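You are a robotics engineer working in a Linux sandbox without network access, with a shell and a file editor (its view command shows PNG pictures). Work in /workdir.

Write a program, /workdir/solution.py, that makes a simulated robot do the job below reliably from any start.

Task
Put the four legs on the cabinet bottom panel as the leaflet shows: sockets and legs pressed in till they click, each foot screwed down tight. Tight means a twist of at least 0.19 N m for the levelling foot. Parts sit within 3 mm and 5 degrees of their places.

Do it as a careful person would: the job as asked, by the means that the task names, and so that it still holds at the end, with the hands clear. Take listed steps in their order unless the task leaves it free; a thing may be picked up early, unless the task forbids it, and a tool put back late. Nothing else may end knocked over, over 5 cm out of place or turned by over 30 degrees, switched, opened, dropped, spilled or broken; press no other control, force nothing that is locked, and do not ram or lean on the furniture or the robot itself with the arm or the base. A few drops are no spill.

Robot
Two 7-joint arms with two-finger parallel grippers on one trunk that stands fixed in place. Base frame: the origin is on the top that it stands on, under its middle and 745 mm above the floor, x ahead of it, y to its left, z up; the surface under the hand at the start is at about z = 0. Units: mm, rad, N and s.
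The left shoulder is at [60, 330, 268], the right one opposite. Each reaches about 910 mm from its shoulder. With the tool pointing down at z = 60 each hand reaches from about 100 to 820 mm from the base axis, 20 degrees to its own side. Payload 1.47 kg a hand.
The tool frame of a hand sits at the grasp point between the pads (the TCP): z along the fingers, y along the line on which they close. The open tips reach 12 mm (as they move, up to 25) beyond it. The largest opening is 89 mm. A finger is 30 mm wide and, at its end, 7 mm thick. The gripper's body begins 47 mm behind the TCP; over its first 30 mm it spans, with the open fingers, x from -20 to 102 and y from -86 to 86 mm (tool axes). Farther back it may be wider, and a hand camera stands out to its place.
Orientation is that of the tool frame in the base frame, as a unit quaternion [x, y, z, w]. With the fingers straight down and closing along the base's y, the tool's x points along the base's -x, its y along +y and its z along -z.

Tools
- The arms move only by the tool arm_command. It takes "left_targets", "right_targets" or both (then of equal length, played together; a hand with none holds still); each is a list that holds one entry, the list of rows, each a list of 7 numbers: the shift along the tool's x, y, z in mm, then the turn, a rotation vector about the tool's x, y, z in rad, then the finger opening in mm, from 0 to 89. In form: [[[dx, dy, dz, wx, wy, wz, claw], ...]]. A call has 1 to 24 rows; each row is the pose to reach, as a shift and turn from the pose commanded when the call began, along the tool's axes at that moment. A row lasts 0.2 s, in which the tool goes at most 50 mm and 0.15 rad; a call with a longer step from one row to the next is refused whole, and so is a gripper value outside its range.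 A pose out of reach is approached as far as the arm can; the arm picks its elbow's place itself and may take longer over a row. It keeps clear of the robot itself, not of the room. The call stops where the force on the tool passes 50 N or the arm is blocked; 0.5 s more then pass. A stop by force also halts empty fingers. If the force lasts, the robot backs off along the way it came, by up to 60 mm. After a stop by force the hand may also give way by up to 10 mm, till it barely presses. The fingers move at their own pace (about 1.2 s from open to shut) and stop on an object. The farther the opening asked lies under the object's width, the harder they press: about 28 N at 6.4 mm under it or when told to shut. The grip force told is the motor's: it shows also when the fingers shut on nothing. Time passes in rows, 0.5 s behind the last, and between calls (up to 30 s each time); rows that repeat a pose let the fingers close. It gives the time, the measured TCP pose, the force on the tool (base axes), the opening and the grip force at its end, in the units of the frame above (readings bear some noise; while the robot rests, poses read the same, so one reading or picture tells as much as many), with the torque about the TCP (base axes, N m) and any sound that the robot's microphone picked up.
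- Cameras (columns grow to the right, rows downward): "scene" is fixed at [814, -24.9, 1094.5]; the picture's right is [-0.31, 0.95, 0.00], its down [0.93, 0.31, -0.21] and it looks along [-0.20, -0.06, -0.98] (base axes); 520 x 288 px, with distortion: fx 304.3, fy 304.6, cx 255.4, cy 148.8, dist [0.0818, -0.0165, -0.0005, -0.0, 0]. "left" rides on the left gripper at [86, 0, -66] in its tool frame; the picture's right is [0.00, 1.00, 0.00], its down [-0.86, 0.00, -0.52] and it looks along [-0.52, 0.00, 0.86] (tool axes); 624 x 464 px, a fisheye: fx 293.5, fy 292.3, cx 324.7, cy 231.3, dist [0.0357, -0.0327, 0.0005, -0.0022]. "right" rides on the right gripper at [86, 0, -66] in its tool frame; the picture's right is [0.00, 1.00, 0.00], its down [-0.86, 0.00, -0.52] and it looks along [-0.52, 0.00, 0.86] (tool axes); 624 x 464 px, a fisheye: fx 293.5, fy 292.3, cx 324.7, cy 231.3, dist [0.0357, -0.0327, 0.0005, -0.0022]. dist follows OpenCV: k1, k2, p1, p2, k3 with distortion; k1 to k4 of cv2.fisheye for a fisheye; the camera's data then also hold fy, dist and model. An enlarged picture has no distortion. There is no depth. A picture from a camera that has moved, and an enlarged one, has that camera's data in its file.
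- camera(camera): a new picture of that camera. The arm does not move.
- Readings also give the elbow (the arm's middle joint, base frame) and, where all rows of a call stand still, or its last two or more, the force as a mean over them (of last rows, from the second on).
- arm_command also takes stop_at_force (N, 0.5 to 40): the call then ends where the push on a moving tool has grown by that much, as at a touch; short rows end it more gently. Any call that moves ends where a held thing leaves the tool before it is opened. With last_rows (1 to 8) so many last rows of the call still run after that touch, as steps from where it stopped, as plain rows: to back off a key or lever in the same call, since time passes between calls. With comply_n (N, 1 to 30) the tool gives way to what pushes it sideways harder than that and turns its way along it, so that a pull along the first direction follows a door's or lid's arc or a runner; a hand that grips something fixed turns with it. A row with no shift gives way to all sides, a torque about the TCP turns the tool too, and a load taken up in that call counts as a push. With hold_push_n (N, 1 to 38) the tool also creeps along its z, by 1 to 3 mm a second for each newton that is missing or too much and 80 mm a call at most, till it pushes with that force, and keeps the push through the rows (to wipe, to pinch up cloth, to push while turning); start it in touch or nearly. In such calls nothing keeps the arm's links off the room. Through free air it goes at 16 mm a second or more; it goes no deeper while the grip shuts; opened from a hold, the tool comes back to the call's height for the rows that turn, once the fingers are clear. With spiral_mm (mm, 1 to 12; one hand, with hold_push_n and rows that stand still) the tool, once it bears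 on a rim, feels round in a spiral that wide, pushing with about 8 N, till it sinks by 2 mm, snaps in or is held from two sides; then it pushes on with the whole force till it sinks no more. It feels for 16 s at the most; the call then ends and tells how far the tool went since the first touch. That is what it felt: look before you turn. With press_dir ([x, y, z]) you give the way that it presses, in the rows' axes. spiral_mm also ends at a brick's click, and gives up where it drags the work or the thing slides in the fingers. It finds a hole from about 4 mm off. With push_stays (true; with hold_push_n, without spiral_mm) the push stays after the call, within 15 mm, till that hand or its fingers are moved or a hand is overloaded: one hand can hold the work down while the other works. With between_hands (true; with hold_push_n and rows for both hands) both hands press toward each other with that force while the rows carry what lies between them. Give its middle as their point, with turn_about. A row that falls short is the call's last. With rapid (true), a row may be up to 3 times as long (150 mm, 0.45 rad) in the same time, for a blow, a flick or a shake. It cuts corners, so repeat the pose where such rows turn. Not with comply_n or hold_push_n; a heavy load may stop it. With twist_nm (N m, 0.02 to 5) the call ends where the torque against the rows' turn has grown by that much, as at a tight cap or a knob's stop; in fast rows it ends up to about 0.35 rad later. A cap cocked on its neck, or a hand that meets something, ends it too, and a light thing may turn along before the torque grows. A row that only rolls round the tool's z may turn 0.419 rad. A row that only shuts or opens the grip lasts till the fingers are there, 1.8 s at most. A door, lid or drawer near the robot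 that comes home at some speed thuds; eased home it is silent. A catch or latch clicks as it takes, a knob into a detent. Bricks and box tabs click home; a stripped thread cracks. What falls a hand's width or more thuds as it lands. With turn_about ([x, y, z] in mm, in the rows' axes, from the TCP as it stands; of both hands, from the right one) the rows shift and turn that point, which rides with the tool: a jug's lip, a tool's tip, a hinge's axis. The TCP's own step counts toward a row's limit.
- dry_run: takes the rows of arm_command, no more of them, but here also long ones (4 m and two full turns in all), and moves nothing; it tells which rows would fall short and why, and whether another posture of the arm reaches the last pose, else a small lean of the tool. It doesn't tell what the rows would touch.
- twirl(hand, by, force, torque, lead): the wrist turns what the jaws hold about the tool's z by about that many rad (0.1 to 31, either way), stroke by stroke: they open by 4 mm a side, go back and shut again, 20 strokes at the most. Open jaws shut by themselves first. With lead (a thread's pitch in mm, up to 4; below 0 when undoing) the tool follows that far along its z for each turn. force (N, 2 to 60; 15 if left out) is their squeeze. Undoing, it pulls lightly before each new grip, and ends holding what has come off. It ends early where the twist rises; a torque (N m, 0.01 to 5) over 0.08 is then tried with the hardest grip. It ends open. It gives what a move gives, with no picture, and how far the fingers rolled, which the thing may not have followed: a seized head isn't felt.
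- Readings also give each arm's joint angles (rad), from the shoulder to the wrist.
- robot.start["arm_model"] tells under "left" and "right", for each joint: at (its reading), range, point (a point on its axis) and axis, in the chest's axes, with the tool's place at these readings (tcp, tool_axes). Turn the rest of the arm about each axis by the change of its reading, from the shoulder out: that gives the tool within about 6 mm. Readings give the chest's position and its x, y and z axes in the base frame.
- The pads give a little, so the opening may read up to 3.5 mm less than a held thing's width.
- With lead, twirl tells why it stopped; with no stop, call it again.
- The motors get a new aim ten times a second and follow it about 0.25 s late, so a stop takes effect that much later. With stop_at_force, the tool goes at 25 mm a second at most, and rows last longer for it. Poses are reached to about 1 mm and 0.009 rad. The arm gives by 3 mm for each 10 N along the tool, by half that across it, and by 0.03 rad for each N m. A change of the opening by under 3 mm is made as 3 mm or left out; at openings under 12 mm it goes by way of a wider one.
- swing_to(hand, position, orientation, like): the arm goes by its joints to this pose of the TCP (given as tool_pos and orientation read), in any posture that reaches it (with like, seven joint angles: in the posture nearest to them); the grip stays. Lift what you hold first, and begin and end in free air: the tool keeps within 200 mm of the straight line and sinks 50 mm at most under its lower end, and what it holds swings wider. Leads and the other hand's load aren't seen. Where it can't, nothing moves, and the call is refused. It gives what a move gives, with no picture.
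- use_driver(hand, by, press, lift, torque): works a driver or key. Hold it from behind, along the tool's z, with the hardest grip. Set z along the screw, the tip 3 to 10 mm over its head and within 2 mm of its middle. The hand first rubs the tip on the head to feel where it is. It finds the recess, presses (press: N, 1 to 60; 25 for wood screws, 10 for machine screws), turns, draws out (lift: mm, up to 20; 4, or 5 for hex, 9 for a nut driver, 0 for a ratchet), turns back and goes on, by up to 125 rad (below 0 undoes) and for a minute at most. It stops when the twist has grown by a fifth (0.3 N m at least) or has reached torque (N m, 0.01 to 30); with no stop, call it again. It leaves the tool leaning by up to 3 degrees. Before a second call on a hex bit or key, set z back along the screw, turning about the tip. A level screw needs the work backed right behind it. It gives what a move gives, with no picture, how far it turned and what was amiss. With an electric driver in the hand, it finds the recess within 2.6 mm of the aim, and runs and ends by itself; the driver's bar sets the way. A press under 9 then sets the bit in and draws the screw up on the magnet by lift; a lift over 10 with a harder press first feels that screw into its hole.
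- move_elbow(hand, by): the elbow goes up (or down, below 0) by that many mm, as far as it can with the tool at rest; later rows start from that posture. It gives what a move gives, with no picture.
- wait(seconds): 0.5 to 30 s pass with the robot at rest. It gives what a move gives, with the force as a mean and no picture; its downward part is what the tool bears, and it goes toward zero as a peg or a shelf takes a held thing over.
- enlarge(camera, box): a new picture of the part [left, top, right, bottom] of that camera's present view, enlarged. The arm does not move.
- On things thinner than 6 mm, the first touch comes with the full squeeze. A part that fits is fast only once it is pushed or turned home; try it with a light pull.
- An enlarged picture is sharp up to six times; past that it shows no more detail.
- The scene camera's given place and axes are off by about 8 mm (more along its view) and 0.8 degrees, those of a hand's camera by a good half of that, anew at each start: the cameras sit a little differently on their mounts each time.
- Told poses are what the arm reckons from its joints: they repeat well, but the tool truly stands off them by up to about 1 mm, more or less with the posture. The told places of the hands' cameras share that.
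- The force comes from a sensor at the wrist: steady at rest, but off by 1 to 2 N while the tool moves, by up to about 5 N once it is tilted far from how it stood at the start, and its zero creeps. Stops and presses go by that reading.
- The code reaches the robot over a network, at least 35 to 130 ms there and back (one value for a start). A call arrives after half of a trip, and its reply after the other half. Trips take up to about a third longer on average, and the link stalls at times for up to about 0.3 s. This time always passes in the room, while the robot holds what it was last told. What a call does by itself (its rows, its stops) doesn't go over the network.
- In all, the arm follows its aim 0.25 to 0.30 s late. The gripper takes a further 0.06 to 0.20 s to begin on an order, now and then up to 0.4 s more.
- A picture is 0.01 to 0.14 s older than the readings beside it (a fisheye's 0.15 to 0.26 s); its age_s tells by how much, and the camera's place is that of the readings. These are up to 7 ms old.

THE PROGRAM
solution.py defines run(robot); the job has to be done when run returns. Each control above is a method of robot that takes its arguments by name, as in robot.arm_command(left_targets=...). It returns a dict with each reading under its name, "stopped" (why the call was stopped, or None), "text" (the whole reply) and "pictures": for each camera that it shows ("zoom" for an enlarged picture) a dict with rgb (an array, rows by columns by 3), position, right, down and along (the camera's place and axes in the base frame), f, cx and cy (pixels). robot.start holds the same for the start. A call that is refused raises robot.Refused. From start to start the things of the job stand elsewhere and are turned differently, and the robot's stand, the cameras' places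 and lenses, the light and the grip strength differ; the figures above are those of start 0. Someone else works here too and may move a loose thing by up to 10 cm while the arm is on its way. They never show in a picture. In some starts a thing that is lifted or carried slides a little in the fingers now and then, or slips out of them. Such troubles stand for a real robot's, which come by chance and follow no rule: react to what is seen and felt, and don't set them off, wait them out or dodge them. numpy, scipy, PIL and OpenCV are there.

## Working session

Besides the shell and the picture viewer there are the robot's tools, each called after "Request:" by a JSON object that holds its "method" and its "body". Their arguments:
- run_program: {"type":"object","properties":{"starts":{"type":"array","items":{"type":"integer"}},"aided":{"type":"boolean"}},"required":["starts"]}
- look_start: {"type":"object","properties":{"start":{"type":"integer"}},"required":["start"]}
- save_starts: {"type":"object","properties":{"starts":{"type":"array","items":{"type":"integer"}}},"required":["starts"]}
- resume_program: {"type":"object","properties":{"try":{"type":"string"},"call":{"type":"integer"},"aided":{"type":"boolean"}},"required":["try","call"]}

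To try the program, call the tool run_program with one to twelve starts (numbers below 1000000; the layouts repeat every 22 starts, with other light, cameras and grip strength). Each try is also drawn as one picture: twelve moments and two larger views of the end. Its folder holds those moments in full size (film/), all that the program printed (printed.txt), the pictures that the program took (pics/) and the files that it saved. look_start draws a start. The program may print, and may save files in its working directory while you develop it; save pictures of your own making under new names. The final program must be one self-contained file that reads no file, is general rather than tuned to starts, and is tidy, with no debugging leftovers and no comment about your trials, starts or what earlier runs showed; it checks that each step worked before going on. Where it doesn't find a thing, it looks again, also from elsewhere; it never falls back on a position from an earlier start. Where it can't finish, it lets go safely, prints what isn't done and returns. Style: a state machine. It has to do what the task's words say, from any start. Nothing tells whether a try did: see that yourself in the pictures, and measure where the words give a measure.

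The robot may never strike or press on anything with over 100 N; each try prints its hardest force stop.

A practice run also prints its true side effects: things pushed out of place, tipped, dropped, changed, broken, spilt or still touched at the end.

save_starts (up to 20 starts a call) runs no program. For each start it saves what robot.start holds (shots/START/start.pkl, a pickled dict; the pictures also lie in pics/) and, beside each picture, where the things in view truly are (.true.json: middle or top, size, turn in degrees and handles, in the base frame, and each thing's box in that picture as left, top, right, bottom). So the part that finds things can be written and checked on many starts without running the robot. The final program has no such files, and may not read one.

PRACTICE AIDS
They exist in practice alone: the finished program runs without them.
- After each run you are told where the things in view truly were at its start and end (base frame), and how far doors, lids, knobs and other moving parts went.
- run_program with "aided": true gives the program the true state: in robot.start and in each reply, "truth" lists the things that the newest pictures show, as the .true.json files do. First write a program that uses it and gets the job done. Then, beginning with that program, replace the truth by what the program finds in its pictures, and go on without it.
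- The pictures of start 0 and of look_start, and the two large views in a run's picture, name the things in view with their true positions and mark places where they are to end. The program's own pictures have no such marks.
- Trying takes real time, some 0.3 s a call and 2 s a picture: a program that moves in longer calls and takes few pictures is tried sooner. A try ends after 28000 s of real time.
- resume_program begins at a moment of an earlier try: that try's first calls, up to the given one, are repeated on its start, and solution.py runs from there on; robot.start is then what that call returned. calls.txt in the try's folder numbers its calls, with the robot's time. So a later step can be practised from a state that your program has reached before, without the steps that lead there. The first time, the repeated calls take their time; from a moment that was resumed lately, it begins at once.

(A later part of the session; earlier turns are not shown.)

```bash
cd /workdir; sed -n 1,480p solution.py
```

```text
"""Fits four sockets, four legs and four levelling feet to a cabinet's bottom panel.

Lengths are in mm, angles in rad and forces in N. A pose of a thing is the array
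[x, y, z, yaw, pitch, roll] of the middle of its top face in the base frame.
"""
import re
from collections import Counter
from dataclasses import dataclass
from enum import Enum, auto
from itertools import product

import cv2
import numpy as np
from scipy import ndimage
from scipy.optimize import least_squares
from scipy.spatial.transform import Rotation

X, Y, Z, YAW, PITCH, ROLL = range(6)
ASIDE, UP = np.array([0.0, 1.0, 0.0]), np.array([0.0, 0.0, 1.0])
TOOL_DOWN = np.diag([-1.0, 1.0, -1.0])


def turn(axis, angle):
    return Rotation.from_rotvec(np.asarray(axis, float) * angle).as_matrix()


def wrap(angle, period=2 * np.pi):
    return (angle + period / 2) % period - period / 2


def pose_at(x, y, z, yaw=0.0):
    return np.array([x, y, z, yaw, 0.0, 0.0])


def axes_of(pose):
    return Rotation.from_euler("ZYX", pose[3:]).as_matrix()


def pose_of(top, axes):
    return np.r_[top, Rotation.from_matrix(axes).as_euler("ZYX")]


def tilt_of(direction):
    return float(np.arccos(np.clip(direction[Z], -1.0, 1.0)))


def spot_on(pose, x, y, z):
    """The upright pose at (x, y) in the axes of a board and at height z."""
    spot = pose[:3] + axes_of(pose) @ [x, y, 0.0]
    return pose_at(spot[X], spot[Y], z, pose[YAW])


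def apart(a, b):
    return float(np.hypot(a[X] - b[X], a[Y] - b[Y]))


# ---------------------------------------------------------------- shapes

BRIGHTER, DARKER, EITHER = 1, -1, 0   # how the picture changes outward across an edge
NEAR, FAR, ALL = 1, -1, 0             # on which side of a thing an edge shows


def edge_rows(points, outward, tangent, change, side=ALL, weight=1.0):
    """One row for each point of an edge: place, outward, tangent, change, side, weight."""
    count = len(points)
    return np.c_[points, np.broadcast_to(outward, (count, 3)), np.broadcast_to(tangent, (count, 3)),
                 np.tile([change, side, weight], (count, 1))]


def ring(radius, z, change, side=ALL, weight=1.0, x=0.0, y=0.0, count=48):
    angles = np.arange(count) * 2 * np.pi / count
    outward = np.c_[np.cos(angles), np.sin(angles), np.zeros(count)]
    return edge_rows(radius * outward + [x, y, z], outward, np.cross(UP, outward), change, side, weight)


def border(half_x, half_y, z, change, side=ALL, corner=0.0, count=16):
    """The outline of a rectangle with rounded corners."""
    points, outward = [], []
    half = np.array([half_x, half_y, 0.0])
    for quarter in range(4):
        normal = turn(UP, quarter * np.pi / 2)[:, 0]
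        along = np.cross(UP, normal)
        straight = abs(along @ half) - corner
        for share in np.linspace(-0.94, 0.94, count):
            points.append(normal * half + along * share * straight)
            outward.append(normal)
        for angle in np.linspace(0.2, 1.37, 5 if corner else 0):
            slant = np.cos(angle) * normal + np.sin(angle) * along
            points.append((normal + along) * (half - corner) + corner * slant)
            outward.append(slant)
    return edge_rows(np.array(points) + z * UP, outward, np.cross(UP, outward), change, side)


@dataclass
class Shape:
    """The edges of a thing, and the round bodies (radius, low z, high z) that can hide them."""
    parts: list
    bodies: tuple = ()
    flank: int = None
    channel: str = "light"

    @property
    def points(self):
        return np.vstack(self.parts)[:, :3]

    def edges(self, eye):
        """The rows of the edges that an eye at this place in the shape's axes sees."""
        rows = np.vstack(self.parts + self.flanks(eye))
        points, sight = rows[:, :3], eye - rows[:, :3]
        seen = np.sign(np.sum(rows[:, 3:6] * sight, 1)) * rows[:, 10] >= 0
        rise = np.where(np.abs(sight[:, 2]) < 1e-6, 1e-6, sight[:, 2])
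        nearest = -np.sum(points[:, :2] * sight[:, :2], 1) / np.sum(sight[:, :2] ** 2 + 1e-9, 1)
        for radius, low, high in self.bodies:
            enter, leave = np.sort([(low - points[:, 2]) / rise, (high - points[:, 2]) / rise], 0)
            enter = np.maximum(enter, 0.0)
            passing = points[:, :2] + sight[:, :2] * np.clip(nearest, enter, leave)[:, None]
            seen &= (leave <= enter) | (np.linalg.norm(passing, axis=1) > radius - 0.3)
        return rows[seen]

    def flanks(self, eye):
        """The lines along which the round bodies stand out from their background."""
        lines = []
        for radius, low, high in self.bodies if self.flank is not None else ():
            distance = np.hypot(eye[0], eye[1])
            if distance < 2 * radius or high - low < 8:
                continue
            heights = np.arange(low + 2, high, 3.0)
            for sign in (1, -1):
                angle = np.arctan2(eye[1], eye[0]) + sign * np.arccos(radius / distance)
                outward = np.array([np.cos(angle), np.sin(angle), 0.0])
                lines.append(edge_rows(radius * outward + np.outer(heights, UP), outward, UP, self.flank))
        return lines


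PANEL_TOP, PANEL_HALF = 18.0, (132.0, 230.0)
HOLDER_TOP, HOLDER_HALF = 22.0, (135.0, 90.0)
CORNER_X, CORNER_Y, PIN_Y, HOLE_RADIUS = 80.0, 170.0, 16.0, 4.8
SLOT_Y = 46.0

PANEL = Shape([border(*PANEL_HALF, 0, DARKER, count=30)])
HOLDER = Shape([border(*HOLDER_HALF, 0, DARKER, FAR), border(*HOLDER_HALF, -HOLDER_TOP, DARKER, NEAR)],
               channel="wood")
BARE_PANEL = Shape([border(*PANEL_HALF, 0, DARKER, FAR, count=30)]
                   + [ring(HOLE_RADIUS, 0, BRIGHTER, x=x, y=y + pin, count=16) for x in (-CORNER_X, CORNER_X)
                      for y in (-CORNER_Y, CORNER_Y) for pin in (-PIN_Y, PIN_Y)])
HOLE_PAIR = Shape([ring(HOLE_RADIUS, 0, BRIGHTER, y=y, count=24) for y in (-PIN_Y, PIN_Y)])
FLANGE_FRONT = Shape([border(25.6, 29.3, -28, BRIGHTER, NEAR, 13, 10)])
FLANGE = Shape([border(26, 28.9, -23, BRIGHTER, FAR, 13, 10), *FLANGE_FRONT.parts], bodies=((21.5, -23, -2),))
SOCKET = Shape([ring(17.35, 0, BRIGHTER, weight=0.7), ring(16.25, -1.2, BRIGHTER, FAR, 0.7),
                ring(20.5, 0, DARKER, NEAR), ring(21.3, -0.7, EITHER, FAR, 0.5), *FLANGE.parts], FLANGE.bodies)
LEG = Shape([ring(17.4, 0, EITHER, weight=1.5), ring(13.2, 0, BRIGHTER, weight=0.6),
             ring(12.2, -1.15, BRIGHTER, FAR, 0.6), ring(20.25, -85, BRIGHTER, NEAR, 0.7)],
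            bodies=((17.4, -82, -2), (20.25, -85, -82)), flank=BRIGHTER)
FOOT = Shape([ring(22.15, 0, BRIGHTER, FAR), ring(20.9, -0.6, DARKER, FAR), ring(26.6, 0.35, DARKER, NEAR, 0.7),
              ring(26.95, -0.15, EITHER, FAR, 0.7), ring(27.65, -13.4, EITHER, NEAR, 0.5)],
             bodies=((26.0, -14, -2),))

# The same parts as they look from any side, for one that has fallen.
LOOSE_SOCKET = Shape([ring(21.3, -0.5, EITHER, count=32), ring(16.8, 0, BRIGHTER, count=32)]
                     + [border(26, 29, z, EITHER, ALL, 13, 5) for z in (-23, -28)]
                     + [ring(4.5, -39, EITHER, weight=0.5, y=y, count=8) for y in (-PIN_Y, PIN_Y)],
                     bodies=((21.5, -23, -0.5), (25.5, -28, -23)), flank=EITHER)
LOOSE_LEG = Shape([ring(17.4, 0, EITHER, count=32), ring(12.7, 0, BRIGHTER, count=24),
                   ring(20.25, -82, EITHER, count=32), ring(20.25, -85, EITHER, count=32),
                   ring(15.7, -105, EITHER, count=32)],
                  bodies=((17.4, -82, 0), (20.25, -85, -82), (16.0, -105, -85)), flank=EITHER)
LOOSE_FOOT = Shape([ring(27.3, -0.3, EITHER), ring(21.5, 0, EITHER, weight=0.5, count=24), ring(27.6, -13.6, EITHER),
                    ring(11.5, -42.5, EITHER, count=24)],
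                   bodies=((27.3, -13.6, -0.3), (11.8, -42.5, -18)), flank=EITHER)


# ---------------------------------------------------------------- seeing

CAMERA_IN_TOOL = np.array([86.0, 0.0, -66.0])
CAMERA_AXES_IN_TOOL = np.array([[0.0, 1.0, 0.0], [-0.8562, 0.0, -0.5167], [-0.5167, 0.0, 0.8562]])


class View:
    """A picture of a hand camera. mount is that camera's shift and turn off its told place."""

    def __init__(self, picture, mount, gap):
        u, _, vt = np.linalg.svd(np.array([picture["right"], picture["down"], picture["along"]], float))
        self.told_axes, self.told_origin = u @ vt, np.array(picture["position"], float)
        self.focal = np.array([picture["f"], picture["fy"]])
        self.centre = np.array([picture["cx"], picture["cy"]])
        self.dist = np.array(picture["dist"], float)
        self.gap = gap
        self.set_mount(mount)
        self.rgb = np.asarray(picture["rgb"], np.float32)
        soft = cv2.GaussianBlur(self.rgb, (0, 0), 0.7)
        soft /= np.percentile(soft, 90)
        self.channels = {"light": soft.mean(2), "wood": soft[..., 0] - soft[..., 2],
                         "glow": cv2.GaussianBlur(soft.mean(2), (0, 0), 1.5) + 0.12,
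                         "unknown": np.ones(soft.shape[:2], np.float32)}

    def set_mount(self, mount):
        self.origin = self.told_origin + mount[:3] @ self.told_axes
        self.axes = Rotation.from_rotvec(mount[3:]).as_matrix().T @ self.told_axes

    def project(self, points):
        ahead = (points - self.origin) @ self.axes.T
        off_axis = np.hypot(ahead[..., 0], ahead[..., 1]) + 1e-9
        angle = np.arctan2(off_axis, ahead[..., 2])
        bent = angle * np.polyval([*self.dist[::-1], 1.0], angle ** 2)
        return self.centre + self.focal * ahead[..., :2] * (bent / off_axis)[..., None]

    def in_tool(self, point):
        """A point in the tool's frame, reckoned from the camera alone, which repeats best."""
        return CAMERA_IN_TOOL + (point - self.told_origin) @ self.told_axes.T @ CAMERA_AXES_IN_TOOL

    def shows(self, points):
        """Which points lie in the picture, and neither behind a finger nor behind the gripper's body."""
        pixels = self.project(points)
        inside = (np.linalg.norm(pixels - self.centre, axis=-1) < 295) & (pixels[..., 1] > 4) & (pixels[..., 1] < 410)
        eye = self.in_tool(self.origin)
        sight = self.in_tool(points) - eye + 1e-9
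        for side in (1, -1):
            box = np.array([[-17, side * (self.gap / 2 - 0.5), -47], [17, side * (self.gap / 2 + 30), 26]])
            cuts = np.sort([(box[0] - eye) / sight, (box[1] - eye) / sight], 0)
            inside &= cuts[0].max(-1) > np.minimum(cuts[1].min(-1), 1.0)
        return inside

    def blank(self, shape, pose):
        """Leaves a known part, or the rim of a known board, out of all matching."""
        corners = np.round(self.project(pose[:3] + shape.points @ axes_of(pose).T)).astype(np.int32)
        if shape.bodies:
            lines = [cv2.convexHull(corners)]
            cv2.fillPoly(self.channels["unknown"], lines, 0)
        else:
            lines = np.split(corners, len(shape.parts))
        cv2.polylines(self.channels["unknown"], lines, True, 0, 4)

    def sample(self, channel, pixels, order=1):
        return ndimage.map_coordinates(self.channels[channel], [pixels[..., 1], pixels[..., 0]],
                                       order=order, mode="nearest")

    def outline(self, shape, pose):
        """The shape's edges in view: their rows, places in the base frame and normals in the picture."""
        axes = axes_of(pose)
        rows = shape.edges(axes.T @ (self.origin - pose[:3]))
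        points = pose[:3] + rows[:, :3] @ axes.T
        shown = self.shows(points)
        rows, points = rows[shown], points[shown]
        pixels = self.project(points)
        along = self.project(points + 0.1 * rows[:, 6:9] @ axes.T) - pixels
        across = self.project(points + 0.1 * rows[:, 3:6] @ axes.T) - pixels
        normals = along[:, ::-1] * [1, -1] / (np.linalg.norm(along, axis=1)[:, None] + 1e-12)
        normals *= np.where(np.sum(normals * across, 1) < 0, -1, 1)[:, None]
        return rows, points, normals, shown.mean()


FAINT_EDGE = 0.012   # the least change a pixel that counts as an edge


@dataclass
class Match:
    pose: np.ndarray
    share: float   # of the outline that lies on edges of the picture
    extent: float = 0.0   # how many of its points are in view

    @property
    def evidence(self):
        return (self.share - 0.3) * self.extent


def search(view, shape, pose, span, step=1.0, rises=(0.0,)):
    """The shift of a pose, within span and by one of the rises, at which the outline shows most clearly."""
    rows, points, normals, _ = view.outline(shape, pose)
    if len(rows) < 12:
        return pose
    steps = np.arange(-span, span + 0.1, step)
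    shifts = np.array([[dx, dy, dz] for dx in steps for dy in steps for dz in rises])
    pixels = view.project(points + shifts[:, None])
    slope = view.sample(shape.channel, pixels + normals) - view.sample(shape.channel, pixels - normals)
    slope = np.where(rows[:, 9] == EITHER, np.abs(slope), slope * rows[:, 9]) / view.sample("glow", pixels)
    score = (slope / (np.abs(slope) + 0.1)) @ rows[:, 11]
    return pose + np.r_[shifts[score.argmax()], 0, 0, 0]


def nearest_edges(view, channel, pixels, normals, change, reach):
    """How far along each normal the picture's nearest clear edge lies, and how strong it is."""
    offsets = np.arange(-reach - 1.0, reach + 1.01, 0.25)
    profile = view.sample(channel, pixels[:, None] + normals[:, None] * offsets[:, None], order=3)
    slope = np.gradient(profile, 0.25, axis=1) / view.sample("glow", pixels)[:, None]
    slope = np.where(change[:, None] == EITHER, np.abs(slope), slope * change[:, None])
    left, middle, right = slope[:, :-2], slope[:, 1:-1], slope[:, 2:]
    peaks = np.where((middle >= left) & (middle > right) & (middle > 0), middle, 0.0)
    best = (np.sqrt(peaks) * np.exp(-0.5 * (offsets[1:-1] / (0.7 * reach)) ** 2)).argmax(1)
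    pick = np.arange(len(best)), best
    bend = np.minimum(left[pick] - 2 * middle[pick] + right[pick], -1e-9)
    return offsets[1:-1][best] + np.clip(0.125 * (left[pick] - right[pick]) / bend, -0.2, 0.2), peaks[pick]


class Trace:
    """The picture's edges that lie nearest to a shape's outline."""

    def __init__(self, view, shape, pose, reach):
        rows, points, self.normals, in_view = view.outline(shape, pose)
        self.view, self.points, self.weights = view, rows[:, :3], rows[:, 11]
        self.usable = len(rows) >= 12 and in_view > 0.3
        if self.usable:
            pixels = view.project(points)
            offsets, self.strength = nearest_edges(view, shape.channel, pixels, self.normals, rows[:, 9], reach)
            self.found = pixels + self.normals * offsets[:, None]
            self.strength *= view.sample("unknown", self.found)
            self.trust = self.weights * np.clip(self.strength / (3 * FAINT_EDGE) - 0.2, 0, 1)

    def misses(self, pose):
        pixels = self.view.project(pose[:3] + self.points @ axes_of(pose).T)
        return np.sum((pixels - self.found) * self.normals, 1)

    def share(self, pose):
        on_edge = (np.abs(self.misses(pose)) < 0.8) & (self.strength > FAINT_EDGE)
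        return float(on_edge @ self.weights / self.weights.sum())


def fit(views, shape, pose, free=(X, Y), reaches=(2.5, 1.5, 1.5)):
    """Moves the free parts of a pose till the shape's outline lies on the edges of the pictures."""
    units = np.diag([1, 1, 1, 0.02, 0.02, 0.02])[list(free)]

    def misses_at(guess):
        return np.concatenate([trace.misses(guess) for trace in traces])

    for reach in reaches:
        traces = [trace for trace in (Trace(view, shape, pose, reach) for view in views) if trace.usable]
        if not traces:
            return Match(pose, 0.0)
        trust = np.concatenate([trace.trust for trace in traces])
        slopes = (np.array([misses_at(pose + 0.01 * unit) for unit in units]) - misses_at(pose)) / 0.01
        for _ in range(6):
            misses = misses_at(pose)
            weighted = slopes * trust / (1 + (misses / (0.3 * reach)) ** 2)
            pose = pose - np.linalg.solve(weighted @ slopes.T + 0.05 * np.eye(len(units)), weighted @ misses) @ units
    return Match(pose, np.mean([trace.share(pose) for trace in traces]), sum(trace.weights.sum() for trace in traces))


def fit_turned(view, shape, pose, free, reaches=(2.5, 1.5, 1.5)):
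    """A fit that also tries other yaws for a socket whose flange doesn't match."""
    def flange_share(match):
        trace = Trace(view, FLANGE, match.pose, 1.5)
        return trace.share(match.pose) if trace.usable else 0.0

    first = fit([view], shape, pose, free, reaches)
    if shape is not SOCKET or YAW not in free or flange_share(first) > 0.7:
        return first
    turns = np.outer(np.radians(np.arange(-84, 90, 12)), np.eye(6)[YAW])
    best = max((fit([view], shape, first.pose + yaw, free, reaches) for yaw in turns), key=flange_share)
    return best if flange_share(best) > max(0.7, flange_share(first) + 0.2) else first


def locate(view, shape, pose, span, free=(X, Y), rises=(0.0,)):
    return fit_turned(view, shape, search(view, shape, pose, span, rises=rises), free)


def refit_held(view, shape, pose, free):
    """Where a held thing is now: it may have slid along the pads, or tipped between them."""
    free, reaches = (*free, Z), (3, 2, 1.5, 1.5)
    best = fit_turned(view, shape, pose, (*free, PITCH), reaches)
    if best.share < 0.62:
        for pitch in np.radians([0, -5, 5, -10, 10, -16, 16, -22, 22]):
            tipped = pose + pitch * np.eye(6)[PITCH]
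            start = search(view, shape, tipped, 8, 2.0, np.arange(-12.0, 5.0, 2.0))
            best = max(best, fit([view], shape, start, (*free, PITCH), reaches), key=lambda match: match.share)
    if abs(best.pose[PITCH] - pose[PITCH]) < 0.02:
        return fit([view], shape, np.r_[best.pose[:PITCH], pose[PITCH:]], free)
    return best


TABLE_X, TABLE_Y, MAP_STEP = (170.0, 830.0), (-800.0, 700.0), 3.0


def table_grid(z):
    xs, ys = np.meshgrid(np.arange(*TABLE_X, MAP_STEP), np.arange(*TABLE_Y, MAP_STEP), indexing="ij")
    return np.stack([xs, ys, np.full(xs.shape, z)], -1)


def fit_board(view, shape, rough):
    near = search(view, shape, rough, 21, 1.5, (-12, -8, -4, 0, 4, 8, 12))
    return fit([view], shape, near, (X, Y, Z, YAW), (6, 4, 2.5, 2))


def find_boards(view, shape, half, top):
    """The places, best first, where a rectangular board stands out from the table."""
    ground = table_grid(top)
    shown = view.shows(ground).astype(np.float32)
    plan = view.sample(shape.channel, view.project(ground)).astype(np.float32) * shown
    reach = np.ceil((np.hypot(*half) + 20) / MAP_STEP)
    grid = np.stack(np.meshgrid(*[np.arange(-reach, reach + 1) * MAP_STEP] * 2, indexing="ij"), -1)
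    best, best_yaw = np.full(plan.shape, -np.inf), np.zeros(plan.shape)
    for yaw in np.radians(np.arange(-45, 46, 3)):
        beyond = (np.abs(grid @ turn(UP, yaw)[:2, :2]) - half).max(-1)
        means = []
        for band in ((beyond > -15) & (beyond < 0), (beyond > 0) & (beyond < 15)):
            kernel = (band / band.sum()).astype(np.float32)
            cover = cv2.filter2D(shown, -1, kernel, borderType=cv2.BORDER_CONSTANT)
            means.append(cv2.filter2D(plan, -1, kernel, borderType=cv2.BORDER_CONSTANT) / (cover + 1e-3))
        score = np.where(cover > 0.6, (means[0] - means[1]) * np.sqrt(np.abs(cover)), -np.inf)
        best_yaw[score > best] = yaw
        best = np.maximum(best, score)
    matches = []
    for _ in range(3):
        peak = np.unravel_index(best.argmax(), best.shape)
        if best[peak] < 0.03:
            break
        matches.append(fit_board(view, shape, pose_at(*ground[peak], best_yaw[peak])))
        best[np.linalg.norm(ground - ground[peak], axis=-1) < 120] = -np.inf
    return sorted(matches, key=lambda match: -match.share)


def calibrate(views, rough):
    """The camera's mount and the panel's pose that explain the bare panel in all views, or None."""
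    traces = []
    for view in views:
        match = fit([view], BARE_PANEL, fit_board(view, BARE_PANEL, rough).pose, range(6))
        if match.share > 0.75:
            traces.append(Trace(view, BARE_PANEL, match.pose, 1.5))
    if len(traces) < 4:
        return None
    usual = np.array([4, 4, 6, 0.008, 0.008, 0.008])

    def misses(guess):
        panel = pose_at(*guess[6:8], PANEL_TOP, guess[8])
        for trace in traces:
            trace.view.set_mount(guess[:6])
        return np.concatenate([guess[:6] / usual] + [trace.misses(panel) * np.sqrt(trace.trust) for trace in traces])

    result = least_squares(misses, np.r_[np.zeros(6), rough[[X, Y, YAW]]], x_scale=np.r_[usual, 4, 4, 0.01],
                           loss="soft_l1", f_scale=0.3)
    if np.percentile(np.abs(misses(result.x)), 75) > 0.8:
        return None
    return result.x[:6], pose_at(*result.x[6:8], PANEL_TOP, result.x[8])


DIRECTIONS, MOST_SHIFT = 12, 60     # of edges that are told apart, and of an outline in pixels
LEAFLET_X, BRINK_X = 340.0, 695.0   # the open table lies between the leaflet and its far edge


def edge_windows(view):
    """For each direction and pixel, how clear the edges round it are."""
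    down, right = np.gradient(view.channels["light"]) / view.channels["glow"] * view.channels["unknown"]
    maps = []
    for angle in np.arange(DIRECTIONS) * np.pi / DIRECTIONS:
        across, along = np.cos(angle) * right + np.sin(angle) * down, np.cos(angle) * down - np.sin(angle) * right
        slope = np.maximum(np.abs(across) - 1.5 * np.abs(along), 0).astype(np.float32)
        clear = cv2.GaussianBlur(cv2.dilate(slope / (slope + 0.03), np.ones((3, 3))), (0, 0), 1.0)
        maps.append(np.pad(clear, MOST_SHIFT) - 0.25)
    return np.lib.stride_tricks.sliding_window_view(np.array(maps), (2 * MOST_SHIFT + 1,) * 2, (1, 2))[..., ::2, ::2]


def attitudes(spins, step):
    """Axes spread evenly over all the ways that a part can lie."""
    for tilt in np.linspace(0, np.pi, 2 * round(np.pi / 2 / step) + 1):
        for heading in np.linspace(0, 2 * np.pi, max(1, int(2 * np.pi * np.sin(tilt) / step)), endpoint=False):
            for spin in 0.1 + np.arange(spins) * np.pi / spins:
                yield Rotation.from_euler("ZXZ", [heading, tilt, spin]).as_matrix()


def middle_of(shape, pose):
    return pose[:3] + axes_of(pose)[:, Z] * shape.points[:, Z].min() / 2


def guess_loose(views, shape, spins, spots, span):
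    """The rough poses, best first, in which a part might lie within span of one of the spots."""
    windows = [edge_windows(view) for view in views]
    steps = np.arange(-span, span + 1, 2.5)
    shifts = np.stack(np.meshgrid(steps, steps, np.arange(0.0, 31.0, 6.0)), -1).reshape(-1, 3)
    half_length = -shape.points[:, Z].min() / 2
    guesses = []
    for spot in spots:
        middle = np.r_[spot[:2], half_length]
        moves = [view.project(middle + shifts) - view.project(middle) for view in views]
        moves = np.clip(np.round((np.array(moves) + MOST_SHIFT) / 2), 0, MOST_SHIFT).astype(int)
        for axes in attitudes(spins, min(0.3, 10 / half_length)):
            pose = pose_of(np.r_[spot[:2] + half_length * axes[:2, Z], -(shape.points @ axes[Z]).min()], axes)
            score = np.zeros(len(shifts))
            for view, window, move in zip(views, windows, moves):
                rows, points, normals, _ = view.outline(shape, pose)
                u, v = np.round(view.project(points)).astype(int).T
                direction = np.round(np.arctan2(normals[:, 1], normals[:, 0]) * DIRECTIONS / np.pi).astype(int)
                score += np.tensordot(rows[:, 11], window[direction % DIRECTIONS, v, u], 1)[move[:, 1], move[:, 0]]
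```

Request:
{"method": "run_program", "body": {"starts": [300,301,302,303,304,305,306,307,308,309,310]}}

```text
start 300: the program ran to its end; ended at 887 s after 600 calls; force stops 0; side effects: none; picture: runs/077_start300/film.png
truly, at the start (base frame, mm): leg socket middle [580.0, -521.0, 31.0], turned 90.0 degrees; cabinet leg middle [390.0, -521.0, 59.0], turned 90.0 degrees; levelling foot middle [485.0, -521.0, 27.0], turned 90.0 degrees; leg socket middle [580.0, -429.0, 31.0], turned 90.0 degrees; cabinet leg middle [390.0, -429.0, 59.0], turned 90.0 degrees; levelling foot middle [485.0, -429.0, 27.0], turned 90.0 degrees; leg socket middle [574.0, 187.0, 31.0], turned 89.0 degrees; cabinet leg middle [384.0, 191.0, 59.0], turned 89.0 degrees; levelling foot middle [479.0, 189.0, 27.0], turned 89.0 degrees; leg socket middle [576.0, 279.0, 31.0], turned 89.0 degrees; cabinet leg middle [386.0, 283.0, 59.0], turned 89.0 degrees; levelling foot middle [481.0, 281.0, 27.0], turned 89.0 degrees; leg holder middle [480.0, 235.0, 11.0], turned 89.0 degrees; cabinet bottom panel middle [485.0, -125.0, 9.0], turned 90.0 degrees; cabinet base leaflet middle [179.0, -33.0, 133.0], turned 87.0 degrees; leg holder middle [485.0, -475.0, 11.0], turned 90.0 degrees
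truly, at the end (base frame, mm): leg socket middle [405.0, -296.0, 27.0], turned 90.0 degrees; cabinet leg middle [405.0, -295.0, 79.0], turned 90.0 degrees; levelling foot middle [405.0, -295.0, 129.0], turned 103.0 degrees; leg socket middle [565.0, -295.0, 27.0], turned 90.0 degrees; cabinet leg middle [565.0, -296.0, 79.0], turned 90.0 degrees; levelling foot middle [565.0, -296.0, 129.0], turned 100.0 degrees; leg socket middle [565.0, 44.0, 27.0], turned 90.0 degrees; cabinet leg middle [565.0, 44.0, 79.0], turned 90.0 degrees; levelling foot middle [565.0, 44.0, 129.0], turned 98.0 degrees; leg socket middle [405.0, 44.0, 27.0], turned 90.0 degrees; cabinet leg middle [405.0, 45.0, 79.0], turned 90.0 degrees; levelling foot middle [405.0, 45.0, 129.0], turned 102.0 degrees; leg holder middle [485.0, -475.0, 11.0], turned 90.0 degrees; leg holder middle [480.0, 235.0, 11.0], turned 89.0 degrees; cabinet base leaflet middle [186.0, -36.0, 133.0], turned 89.0 degrees
truly, parts that move: vice handle turns from 0 (shut) to 4900 (open) degrees: 0 at the start, 0 to 0 on the way, 0 at the end

start 301: the program ran to its end; ended at 811 s after 563 calls; force stops 0; side effects: none; picture: runs/077_start301/film.png
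truly, at the start (base frame, mm): leg socket middle [586.0, -486.0, 31.0], turned 89.0 degrees; cabinet leg middle [396.0, -484.0, 59.0], turned 89.0 degrees; levelling foot middle [491.0, -485.0, 27.0], turned 89.0 degrees; leg socket middle [586.0, -394.0, 31.0], turned 89.0 degrees; cabinet leg middle [396.0, -392.0, 59.0], turned 89.0 degrees; levelling foot middle [491.0, -393.0, 27.0], turned 89.0 degrees; leg socket middle [580.0, 229.0, 31.0], turned 90.0 degrees; cabinet leg middle [390.0, 229.0, 59.0], turned 90.0 degrees; levelling foot middle [485.0, 229.0, 27.0], turned 90.0 degrees; leg socket middle [580.0, 321.0, 31.0], turned 90.0 degrees; cabinet leg middle [390.0, 321.0, 59.0], turned 90.0 degrees; levelling foot middle [485.0, 321.0, 27.0], turned 90.0 degrees; cabinet bottom panel middle [485.0, -75.0, 9.0], turned 90.0 degrees; leg holder middle [491.0, -439.0, 11.0], turned 89.0 degrees; leg holder middle [485.0, 275.0, 11.0], turned 90.0 degrees; cabinet base leaflet middle [191.0, -63.0, 133.0], turned 89.0 degrees
truly, at the end (base frame, mm): leg socket middle [405.0, -245.0, 27.0], turned 90.0 degrees; cabinet leg middle [405.0, -245.0, 79.0], turned 90.0 degrees; levelling foot middle [405.0, -245.0, 129.0], turned 100.0 degrees; leg socket middle [565.0, -245.0, 27.0], turned 90.0 degrees; cabinet leg middle [565.0, -245.0, 79.0], turned 90.0 degrees; levelling foot middle [565.0, -245.0, 129.0], turned 102.0 degrees; leg socket middle [565.0, 94.0, 27.0], turned 90.0 degrees; cabinet leg middle [565.0, 95.0, 79.0], turned 95.0 degrees; levelling foot middle [565.0, 95.0, 129.0], turned 101.0 degrees; leg socket middle [405.0, 95.0, 27.0], turned 90.0 degrees; cabinet leg middle [405.0, 95.0, 79.0], turned 90.0 degrees; levelling foot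 middle [405.0, 95.0, 129.0], turned 98.0 degrees; leg holder middle [485.0, 275.0, 11.0], turned 90.0 degrees; leg holder middle [491.0, -439.0, 11.0], turned 89.0 degrees
truly, parts that move: vice handle turns from 0 (shut) to 4900 (open) degrees: 0 at the start, 0 to 0 on the way, 0 at the end

start 302: the program ran to its end; ended at 820 s after 582 calls; force stops 0; side effects: none; picture: runs/077_start302/film.png
truly, at the start (base frame, mm): leg socket middle [591.0, -474.0, 31.0], turned 90.0 degrees; cabinet leg middle [401.0, -476.0, 59.0], turned 90.0 degrees; levelling foot middle [496.0, -475.0, 27.0], turned 90.0 degrees; leg socket middle [590.0, -382.0, 31.0], turned 90.0 degrees; cabinet leg middle [400.0, -384.0, 59.0], turned 90.0 degrees; levelling foot middle [495.0, -383.0, 27.0], turned 90.0 degrees; leg socket middle [571.0, 239.0, 31.0], turned 89.0 degrees; cabinet leg middle [381.0, 240.0, 59.0], turned 89.0 degrees; levelling foot middle [476.0, 240.0, 27.0], turned 89.0 degrees; leg socket middle [572.0, 331.0, 31.0], turned 89.0 degrees; cabinet leg middle [382.0, 332.0, 59.0], turned 89.0 degrees; levelling foot middle [477.0, 331.0, 27.0], turned 89.0 degrees; leg holder middle [495.0, -429.0, 11.0], turned 90.0 degrees; cabinet bottom panel middle [485.0, -75.0, 9.0], turned 90.0 degrees; leg holder middle [477.0, 285.0, 11.0], turned 89.0 degrees; cabinet base leaflet middle [187.0, -38.0, 133.0], turned 94.0 degrees
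truly, at the end (base frame, mm): leg socket middle [405.0, -245.0, 27.0], turned 90.0 degrees; cabinet leg middle [405.0, -245.0, 79.0], turned 90.0 degrees; levelling foot middle [405.0, -245.0, 129.0], turned 99.0 degrees; leg socket middle [565.0, -245.0, 27.0], turned 90.0 degrees; cabinet leg middle [565.0, -245.0, 79.0], turned 90.0 degrees; levelling foot middle [565.0, -245.0, 129.0], turned 100.0 degrees; leg socket middle [565.0, 94.0, 27.0], turned 90.0 degrees; cabinet leg middle [565.0, 95.0, 79.0], turned 90.0 degrees; levelling foot middle [565.0, 95.0, 129.0], turned 100.0 degrees; leg socket middle [405.0, 95.0, 27.0], turned 90.0 degrees; cabinet leg middle [405.0, 95.0, 79.0], turned 90.0 degrees; levelling foot middle [405.0, 95.0, 129.0], turned 101.0 degrees; leg holder middle [495.0, -429.0, 11.0], turned 90.0 degrees; leg holder middle [477.0, 285.0, 11.0], turned 89.0 degrees
truly, parts that move: vice handle turns from 0 (shut) to 4900 (open) degrees: 0 at the start, 0 to 0 on the way, 0 at the end

start 303: the program ran to its end; ended at 842 s after 566 calls; force stops 0; side effects: none; picture: runs/077_start303/film.png
truly, at the start (base frame, mm): leg socket middle [580.0, -471.0, 31.0], turned 90.0 degrees; cabinet leg middle [390.0, -471.0, 59.0], turned 90.0 degrees; levelling foot middle [485.0, -471.0, 27.0], turned 90.0 degrees; leg socket middle [580.0, -379.0, 31.0], turned 90.0 degrees; cabinet leg middle [390.0, -379.0, 59.0], turned 90.0 degrees; levelling foot middle [485.0, -379.0, 27.0], turned 90.0 degrees; leg socket middle [548.0, 241.0, 31.0], turned 89.0 degrees; cabinet leg middle [358.0, 246.0, 59.0], turned 89.0 degrees; levelling foot middle [453.0, 244.0, 27.0], turned 89.0 degrees; leg socket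 middle [550.0, 333.0, 31.0], turned 89.0 degrees; cabinet leg middle [360.0, 338.0, 59.0], turned 89.0 degrees; levelling foot middle [455.0, 336.0, 27.0], turned 89.0 degrees; cabinet base leaflet middle [226.0, -202.0, 133.0], turned 92.0 degrees; cabinet bottom panel middle [485.0, -75.0, 9.0], turned 90.0 degrees; leg holder middle [454.0, 290.0, 11.0], turned 89.0 degrees; leg holder middle [485.0, -425.0, 11.0], turned 90.0 degrees
truly, at the end (base frame, mm): leg socket middle [405.0, -245.0, 27.0], turned 90.0 degrees; cabinet leg middle [405.0, -245.0, 79.0], turned 90.0 degrees; levelling foot middle [405.0, -245.0, 129.0], turned 99.0 degrees; leg socket middle [565.0, -245.0, 27.0], turned 90.0 degrees; cabinet leg middle [565.0, -245.0, 79.0], turned 90.0 degrees; levelling foot middle [565.0, -245.0, 129.0], turned 100.0 degrees; leg socket middle [565.0, 95.0, 27.0], turned 90.0 degrees; cabinet leg middle [565.0, 95.0, 79.0], turned 90.0 degrees; levelling foot middle [565.0, 95.0, 129.0], turned 99.0 degrees; leg socket middle [405.0, 95.0, 27.0], turned 90.0 degrees; cabinet leg middle [405.0, 95.0, 79.0], turned 90.0 degrees; levelling foot middle [405.0, 95.0, 129.0], turned 98.0 degrees; leg holder middle [485.0, -425.0, 11.0], turned 90.0 degrees; leg holder middle [454.0, 290.0, 11.0], turned 89.0 degrees; cabinet base leaflet middle [226.0, -202.0, 133.0], turned 92.0 degrees

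start 304: the program ran to its end; ended at 781 s after 550 calls; force stops 0; side effects: none; picture: runs/077_start304/film.png
truly, at the start (base frame, mm): leg socket middle [580.0, -371.0, 31.0], turned 90.0 degrees; cabinet leg middle [390.0, -371.0, 59.0], turned 90.0 degrees; levelling foot middle [485.0, -371.0, 27.0], turned 90.0 degrees; leg socket middle [580.0, -279.0, 31.0], turned 90.0 degrees; cabinet leg middle [390.0, -279.0, 59.0], turned 90.0 degrees; levelling foot middle [485.0, -279.0, 27.0], turned 90.0 degrees; leg socket middle [568.0, 338.0, 31.0], turned 92.0 degrees; cabinet leg middle [378.0, 332.0, 59.0], turned 92.0 degrees; levelling foot middle [473.0, 335.0, 27.0], turned 92.0 degrees; leg socket middle [565.0, 430.0, 31.0], turned 92.0 degrees; cabinet leg middle [375.0, 424.0, 59.0], turned 92.0 degrees; levelling foot middle [470.0, 427.0, 27.0], turned 92.0 degrees; cabinet bottom panel middle [485.0, 25.0, 9.0], turned 90.0 degrees; cabinet base leaflet middle [183.0, -32.0, 133.0], turned 89.0 degrees; leg holder middle [485.0, -325.0, 11.0], turned 90.0 degrees; leg holder middle [471.0, 381.0, 11.0], turned 92.0 degrees
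truly, at the end (base frame, mm): leg socket middle [404.0, -145.0, 27.0], turned 90.0 degrees; cabinet leg middle [404.0, -145.0, 79.0], turned 90.0 degrees; levelling foot middle [404.0, -145.0, 129.0], turned 101.0 degrees; leg socket middle [564.0, -145.0, 27.0], turned 90.0 degrees; cabinet leg middle [564.0, -145.0, 79.0], turned 90.0 degrees; levelling foot middle [564.0, -145.0, 129.0], turned 100.0 degrees; leg socket middle [565.0, 195.0, 27.0], turned 90.0 degrees; cabinet leg middle [565.0, 195.0, 79.0], turned 90.0 degrees; levelling foot middle [565.0, 195.0, 129.0], turned 101.0 degrees; leg socket middle [405.0, 195.0, 27.0], turned 90.0 degrees; cabinet leg middle [405.0, 195.0, 79.0], turned 90.0 degrees; levelling foot middle [405.0, 195.0, 129.0], turned 99.0 degrees; leg holder middle [485.0, -325.0, 11.0], turned 90.0 degrees; leg holder middle [471.0, 381.0, 11.0], turned 92.0 degrees

start 305: the program ran to its end; ended at 773 s after 551 calls; force stops 0; side effects: none; picture: runs/077_start305/film.png
truly, at the start (base frame, mm): leg socket middle [578.0, -537.0, 31.0], turned 88.0 degrees; cabinet leg middle [388.0, -530.0, 59.0], turned 88.0 degrees; levelling foot middle [483.0, -534.0, 27.0], turned 88.0 degrees; leg socket middle [581.0, -445.0, 31.0], turned 88.0 degrees; cabinet leg middle [392.0, -438.0, 59.0], turned 88.0 degrees; levelling foot middle [486.0, -442.0, 27.0], turned 88.0 degrees; leg socket middle [560.0, 189.0, 31.0], turned 91.0 degrees; cabinet leg middle [370.0, 185.0, 59.0], turned 91.0 degrees; levelling foot middle [465.0, 187.0, 27.0], turned 91.0 degrees; leg socket middle [558.0, 281.0, 31.0], turned 91.0 degrees; cabinet leg middle [368.0, 277.0, 59.0], turned 91.0 degrees; levelling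 foot middle [463.0, 279.0, 27.0], turned 91.0 degrees; cabinet bottom panel middle [485.0, -125.0, 9.0], turned 90.0 degrees; cabinet base leaflet middle [191.0, -52.0, 133.0], turned 87.0 degrees; leg holder middle [464.0, 233.0, 11.0], turned 91.0 degrees; leg holder middle [485.0, -488.0, 11.0], turned 88.0 degrees
truly, at the end (base frame, mm): leg socket middle [405.0, -295.0, 27.0], turned 90.0 degrees; cabinet leg middle [405.0, -295.0, 79.0], turned 90.0 degrees; levelling foot middle [405.0, -295.0, 129.0], turned 103.0 degrees; leg socket middle [565.0, -295.0, 27.0], turned 90.0 degrees; cabinet leg middle [565.0, -295.0, 79.0], turned 90.0 degrees; levelling foot middle [565.0, -295.0, 129.0], turned 100.0 degrees; leg socket middle [565.0, 44.0, 27.0], turned 90.0 degrees; cabinet leg middle [565.0, 45.0, 79.0], turned 90.0 degrees; levelling foot middle [565.0, 45.0, 129.0], turned 101.0 degrees; leg socket middle [405.0, 45.0, 27.0], turned 90.0 degrees; cabinet leg middle [405.0, 45.0, 79.0], turned 74.0 degrees; levelling foot middle [405.0, 45.0, 129.0], turned 82.0 degrees; leg holder middle [485.0, -488.0, 11.0], turned 88.0 degrees; leg holder middle [464.0, 233.0, 11.0], turned 91.0 degrees
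truly, parts that move: vice handle turns from 0 (shut) to 4900 (open) degrees: 0 at the start, 0 to 0 on the way, 0 at the end

start 306: the program ran to its end; ended at 815 s after 564 calls; force stops 0; side effects: none; picture: runs/077_start306/film.png
truly, at the start (base frame, mm): leg socket middle [579.0, -375.0, 31.0], turned 91.0 degrees; cabinet leg middle [389.0, -378.0, 59.0], turned 91.0 degrees; levelling foot middle [484.0, -376.0, 27.0], turned 91.0 degrees; leg socket middle [578.0, -283.0, 31.0], turned 91.0 degrees; cabinet leg middle [388.0, -286.0, 59.0], turned 91.0 degrees; levelling foot middle [483.0, -284.0, 27.0], turned 91.0 degrees; leg socket middle [574.0, 334.0, 31.0], turned 85.0 degrees; cabinet leg middle [385.0, 350.0, 59.0], turned 85.0 degrees; levelling foot middle [480.0, 342.0, 27.0], turned 85.0 degrees; leg socket middle [582.0, 426.0, 31.0], turned 85.0 degrees; cabinet leg middle [393.0, 442.0, 59.0], turned 85.0 degrees; levelling foot middle [487.0, 434.0, 27.0], turned 85.0 degrees; cabinet base leaflet middle [192.0, -27.0, 133.0], turned 92.0 degrees; cabinet bottom panel middle [485.0, 25.0, 9.0], turned 90.0 degrees; leg holder middle [483.0, -330.0, 11.0], turned 91.0 degrees; leg holder middle [483.0, 388.0, 11.0], turned 85.0 degrees
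truly, at the end (base frame, mm): leg socket middle [405.0, -145.0, 27.0], turned 90.0 degrees; cabinet leg middle [405.0, -145.0, 79.0], turned 90.0 degrees; levelling foot middle [405.0, -145.0, 129.0], turned 98.0 degrees; leg socket middle [565.0, -145.0, 27.0], turned 90.0 degrees; cabinet leg middle [565.0, -145.0, 79.0], turned 90.0 degrees; levelling foot middle [565.0, -145.0, 129.0], turned 99.0 degrees; leg socket middle [564.0, 195.0, 27.0], turned 90.0 degrees; cabinet leg middle [564.0, 195.0, 79.0], turned 90.0 degrees; levelling foot middle [564.0, 195.0, 129.0], turned 99.0 degrees; leg socket middle [404.0, 195.0, 27.0], turned 90.0 degrees; cabinet leg middle [404.0, 195.0, 79.0], turned 90.0 degrees; levelling foot middle [404.0, 195.0, 129.0], turned 100.0 degrees; leg holder middle [483.0, -330.0, 11.0], turned 91.0 degrees; leg holder middle [484.0, 388.0, 11.0], turned 85.0 degrees

start 307: the program ran to its end; ended at 805 s after 561 calls; force stops 0; side effects: none; picture: runs/077_start307/film.png
truly, at the start (base frame, mm): leg socket middle [580.0, -471.0, 31.0], turned 90.0 degrees; cabinet leg middle [390.0, -471.0, 59.0], turned 90.0 degrees; levelling foot middle [485.0, -471.0, 27.0], turned 90.0 degrees; leg socket middle [580.0, -379.0, 31.0], turned 90.0 degrees; cabinet leg middle [390.0, -379.0, 59.0], turned 90.0 degrees; levelling foot middle [485.0, -379.0, 27.0], turned 90.0 degrees; leg socket middle [580.0, 229.0, 31.0], turned 90.0 degrees; cabinet leg middle [390.0, 229.0, 59.0], turned 90.0 degrees; levelling foot middle [485.0, 229.0, 27.0], turned 90.0 degrees; leg socket middle [580.0, 321.0, 31.0], turned 90.0 degrees; cabinet leg middle [390.0, 321.0, 59.0], turned 90.0 degrees; levelling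 foot middle [485.0, 321.0, 27.0], turned 90.0 degrees; leg holder middle [485.0, 275.0, 11.0], turned 90.0 degrees; cabinet bottom panel middle [485.0, -75.0, 9.0], turned 90.0 degrees; cabinet base leaflet middle [180.0, -43.0, 133.0], turned 85.0 degrees; leg holder middle [485.0, -425.0, 11.0], turned 90.0 degrees
truly, at the end (base frame, mm): leg socket middle [405.0, -245.0, 27.0], turned 90.0 degrees; cabinet leg middle [405.0, -245.0, 79.0], turned 90.0 degrees; levelling foot middle [405.0, -245.0, 129.0], turned 100.0 degrees; leg socket middle [565.0, -245.0, 27.0], turned 90.0 degrees; cabinet leg middle [565.0, -245.0, 79.0], turned 90.0 degrees; levelling foot middle [565.0, -245.0, 129.0], turned 102.0 degrees; leg socket middle [565.0, 94.0, 27.0], turned 90.0 degrees; cabinet leg middle [565.0, 95.0, 79.0], turned 90.0 degrees; levelling foot middle [565.0, 95.0, 129.0], turned 101.0 degrees; leg socket middle [405.0, 95.0, 27.0], turned 90.0 degrees; cabinet leg middle [405.0, 95.0, 79.0], turned 90.0 degrees; levelling foot middle [405.0, 95.0, 129.0], turned 102.0 degrees; leg holder middle [485.0, 275.0, 11.0], turned 90.0 degrees; leg holder middle [485.0, -425.0, 11.0], turned 90.0 degrees
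truly, parts that move: vice handle turns from 0 (shut) to 4900 (open) degrees: 0 at the start, 0 to 0 on the way, 0 at the end

start 308: the program ran to its end; ended at 813 s after 575 calls; force stops 0; side effects: none; picture: runs/077_start308/film.png
truly, at the start (base frame, mm): leg socket middle [590.0, -476.0, 31.0], turned 93.0 degrees; cabinet leg middle [400.0, -486.0, 59.0], turned 93.0 degrees; levelling foot middle [495.0, -481.0, 27.0], turned 93.0 degrees; leg socket middle [585.0, -384.0, 31.0], turned 93.0 degrees; cabinet leg middle [395.0, -394.0, 59.0], turned 93.0 degrees; levelling foot middle [490.0, -389.0, 27.0], turned 93.0 degrees; leg socket middle [580.0, 229.0, 31.0], turned 90.0 degrees; cabinet leg middle [390.0, 229.0, 59.0], turned 90.0 degrees; levelling foot middle [485.0, 229.0, 27.0], turned 90.0 degrees; leg socket middle [580.0, 321.0, 31.0], turned 90.0 degrees; cabinet leg middle [390.0, 321.0, 59.0], turned 90.0 degrees; levelling foot middle [485.0, 321.0, 27.0], turned 90.0 degrees; leg holder middle [485.0, 275.0, 11.0], turned 90.0 degrees; cabinet bottom panel middle [485.0, -75.0, 9.0], turned 90.0 degrees; cabinet base leaflet middle [182.0, -45.0, 133.0], turned 93.0 degrees; leg holder middle [492.0, -435.0, 11.0], turned 93.0 degrees
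truly, at the end (base frame, mm): leg socket middle [405.0, -245.0, 27.0], turned 90.0 degrees; cabinet leg middle [405.0, -245.0, 79.0], turned 90.0 degrees; levelling foot middle [405.0, -245.0, 129.0], turned 100.0 degrees; leg socket middle [565.0, -245.0, 27.0], turned 90.0 degrees; cabinet leg middle [565.0, -245.0, 79.0], turned 90.0 degrees; levelling foot middle [565.0, -245.0, 129.0], turned 106.0 degrees; leg socket middle [565.0, 95.0, 27.0], turned 90.0 degrees; cabinet leg middle [565.0, 95.0, 79.0], turned 90.0 degrees; levelling foot middle [565.0, 95.0, 129.0], turned 100.0 degrees; leg socket middle [405.0, 95.0, 27.0], turned 90.0 degrees; cabinet leg middle [405.0, 95.0, 79.0], turned 90.0 degrees; levelling foot middle [405.0, 95.0, 129.0], turned 100.0 degrees; leg holder middle [492.0, -435.0, 11.0], turned 93.0 degrees; leg holder middle [485.0, 274.0, 11.0], turned 90.0 degrees
truly, parts that move: vice handle turns from 0 (shut) to 4900 (open) degrees: 0 at the start, 0 to 0 on the way, 0 at the end

start 309: the program ran to its end; ended at 837 s after 581 calls; force stops 0; side effects: none; picture: runs/077_start309/film.png
truly, at the start (base frame, mm): leg socket middle [590.0, -578.0, 31.0], turned 93.0 degrees; cabinet leg middle [400.0, -588.0, 59.0], turned 93.0 degrees; levelling foot middle [495.0, -583.0, 27.0], turned 93.0 degrees; leg socket middle [585.0, -486.0, 31.0], turned 93.0 degrees; cabinet leg middle [395.0, -496.0, 59.0], turned 93.0 degrees; levelling foot middle [490.0, -491.0, 27.0], turned 93.0 degrees; leg socket middle [579.0, 144.0, 31.0], turned 93.0 degrees; cabinet leg middle [389.0, 133.0, 59.0], turned 93.0 degrees; levelling foot middle [484.0, 138.0, 27.0], turned 93.0 degrees; leg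 socket middle [573.0, 236.0, 31.0], turned 93.0 degrees; cabinet leg middle [384.0, 225.0, 59.0], turned 93.0 degrees; levelling foot middle [479.0, 230.0, 27.0], turned 93.0 degrees; leg holder middle [481.0, 184.0, 11.0], turned 93.0 degrees; cabinet bottom panel middle [485.0, -175.0, 9.0], turned 90.0 degrees; cabinet base leaflet middle [190.0, -64.0, 133.0], turned 92.0 degrees; leg holder middle [492.0, -537.0, 11.0], turned 93.0 degrees
truly, at the end (base frame, mm): leg socket middle [405.0, -345.0, 27.0], turned 90.0 degrees; cabinet leg middle [405.0, -345.0, 79.0], turned 90.0 degrees; levelling foot middle [405.0, -345.0, 129.0], turned 100.0 degrees; leg socket middle [565.0, -345.0, 27.0], turned 90.0 degrees; cabinet leg middle [565.0, -345.0, 79.0], turned 90.0 degrees; levelling foot middle [565.0, -345.0, 129.0], turned 100.0 degrees; leg socket middle [565.0, -6.0, 27.0], turned 90.0 degrees; cabinet leg middle [565.0, -5.0, 79.0], turned 90.0 degrees; levelling foot middle [565.0, -5.0, 129.0], turned 104.0 degrees; leg socket middle [405.0, -5.0, 27.0], turned 90.0 degrees; cabinet leg middle [405.0, -6.0, 79.0], turned 89.0 degrees; levelling foot middle [405.0, -6.0, 129.0], turned 99.0 degrees; leg holder middle [492.0, -537.0, 11.0], turned 93.0 degrees; leg holder middle [481.0, 184.0, 11.0], turned 93.0 degrees; cabinet base leaflet middle [190.0, -64.0, 133.0], turned 92.0 degrees
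truly, parts that move: vice handle turns from 0 (shut) to 4900 (open) degrees: 0 at the start, 0 to 0 on the way, 0 at the end

start 310: the program ran to its end; ended at 762 s after 545 calls; force stops 0; side effects: none; picture: runs/077_start310/film.png
truly, at the start (base frame, mm): leg socket middle [580.0, -471.0, 31.0], turned 90.0 degrees; cabinet leg middle [390.0, -471.0, 59.0], turned 90.0 degrees; levelling foot middle [485.0, -471.0, 27.0], turned 90.0 degrees; leg socket middle [580.0, -379.0, 31.0], turned 90.0 degrees; cabinet leg middle [390.0, -379.0, 59.0], turned 90.0 degrees; levelling foot middle [485.0, -379.0, 27.0], turned 90.0 degrees; leg socket middle [580.0, 229.0, 31.0], turned 90.0 degrees; cabinet leg middle [390.0, 229.0, 59.0], turned 90.0 degrees; levelling foot middle [485.0, 229.0, 27.0], turned 90.0 degrees; leg socket middle [580.0, 321.0, 31.0], turned 90.0 degrees; cabinet leg middle [390.0, 321.0, 59.0], turned 90.0 degrees; levelling foot middle [485.0, 321.0, 27.0], turned 90.0 degrees; leg holder middle [485.0, 275.0, 11.0], turned 90.0 degrees; cabinet bottom panel middle [485.0, -75.0, 9.0], turned 90.0 degrees; cabinet base leaflet middle [201.0, -48.0, 133.0], turned 85.0 degrees; leg holder middle [485.0, -425.0, 11.0], turned 90.0 degrees
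truly, at the end (base frame, mm): leg socket middle [405.0, -245.0, 27.0], turned 90.0 degrees; cabinet leg middle [405.0, -245.0, 79.0], turned 90.0 degrees; levelling foot middle [405.0, -245.0, 129.0], turned 99.0 degrees; leg socket middle [565.0, -245.0, 27.0], turned 90.0 degrees; cabinet leg middle [565.0, -245.0, 79.0], turned 90.0 degrees; levelling foot middle [565.0, -245.0, 129.0], turned 101.0 degrees; leg socket middle [565.0, 94.0, 27.0], turned 90.0 degrees; cabinet leg middle [565.0, 95.0, 79.0], turned 89.0 degrees; levelling foot middle [565.0, 95.0, 129.0], turned 101.0 degrees; leg socket middle [405.0, 95.0, 27.0], turned 90.0 degrees; cabinet leg middle [405.0, 95.0, 79.0], turned 90.0 degrees; levelling foot middle [405.0, 95.0, 129.0], turned 100.0 degrees; leg holder middle [485.0, -425.0, 11.0], turned 90.0 degrees; leg holder middle [485.0, 275.0, 11.0], turned 90.0 degrees
truly, parts that move: vice handle turns from 0 (shut) to 4900 (open) degrees: 0 at the start, 0 to 0 on the way, 0 at the end
```

```bash
cd /workdir; for d in runs/077_*; do echo "== $d"; cat $d/printed.txt; done; ls runs/077_start305; ls runs/077_start305/film
```

```text
== runs/077_start300
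== runs/077_start301
== runs/077_start302
== runs/077_start303
== runs/077_start304
== runs/077_start305
== runs/077_start306
== runs/077_start307
== runs/077_start308
== runs/077_start309
== runs/077_start310
calls.txt
film
film.png
pics
printed.txt
solution.py
00_0s.png
01_33s.png
02_67s.png
03_89s.png
04_128s.png
05_179s.png
06_257s.png
07_361s.png
08_501s.png
09_586s.png
10_685s.png
11_773s.png
```

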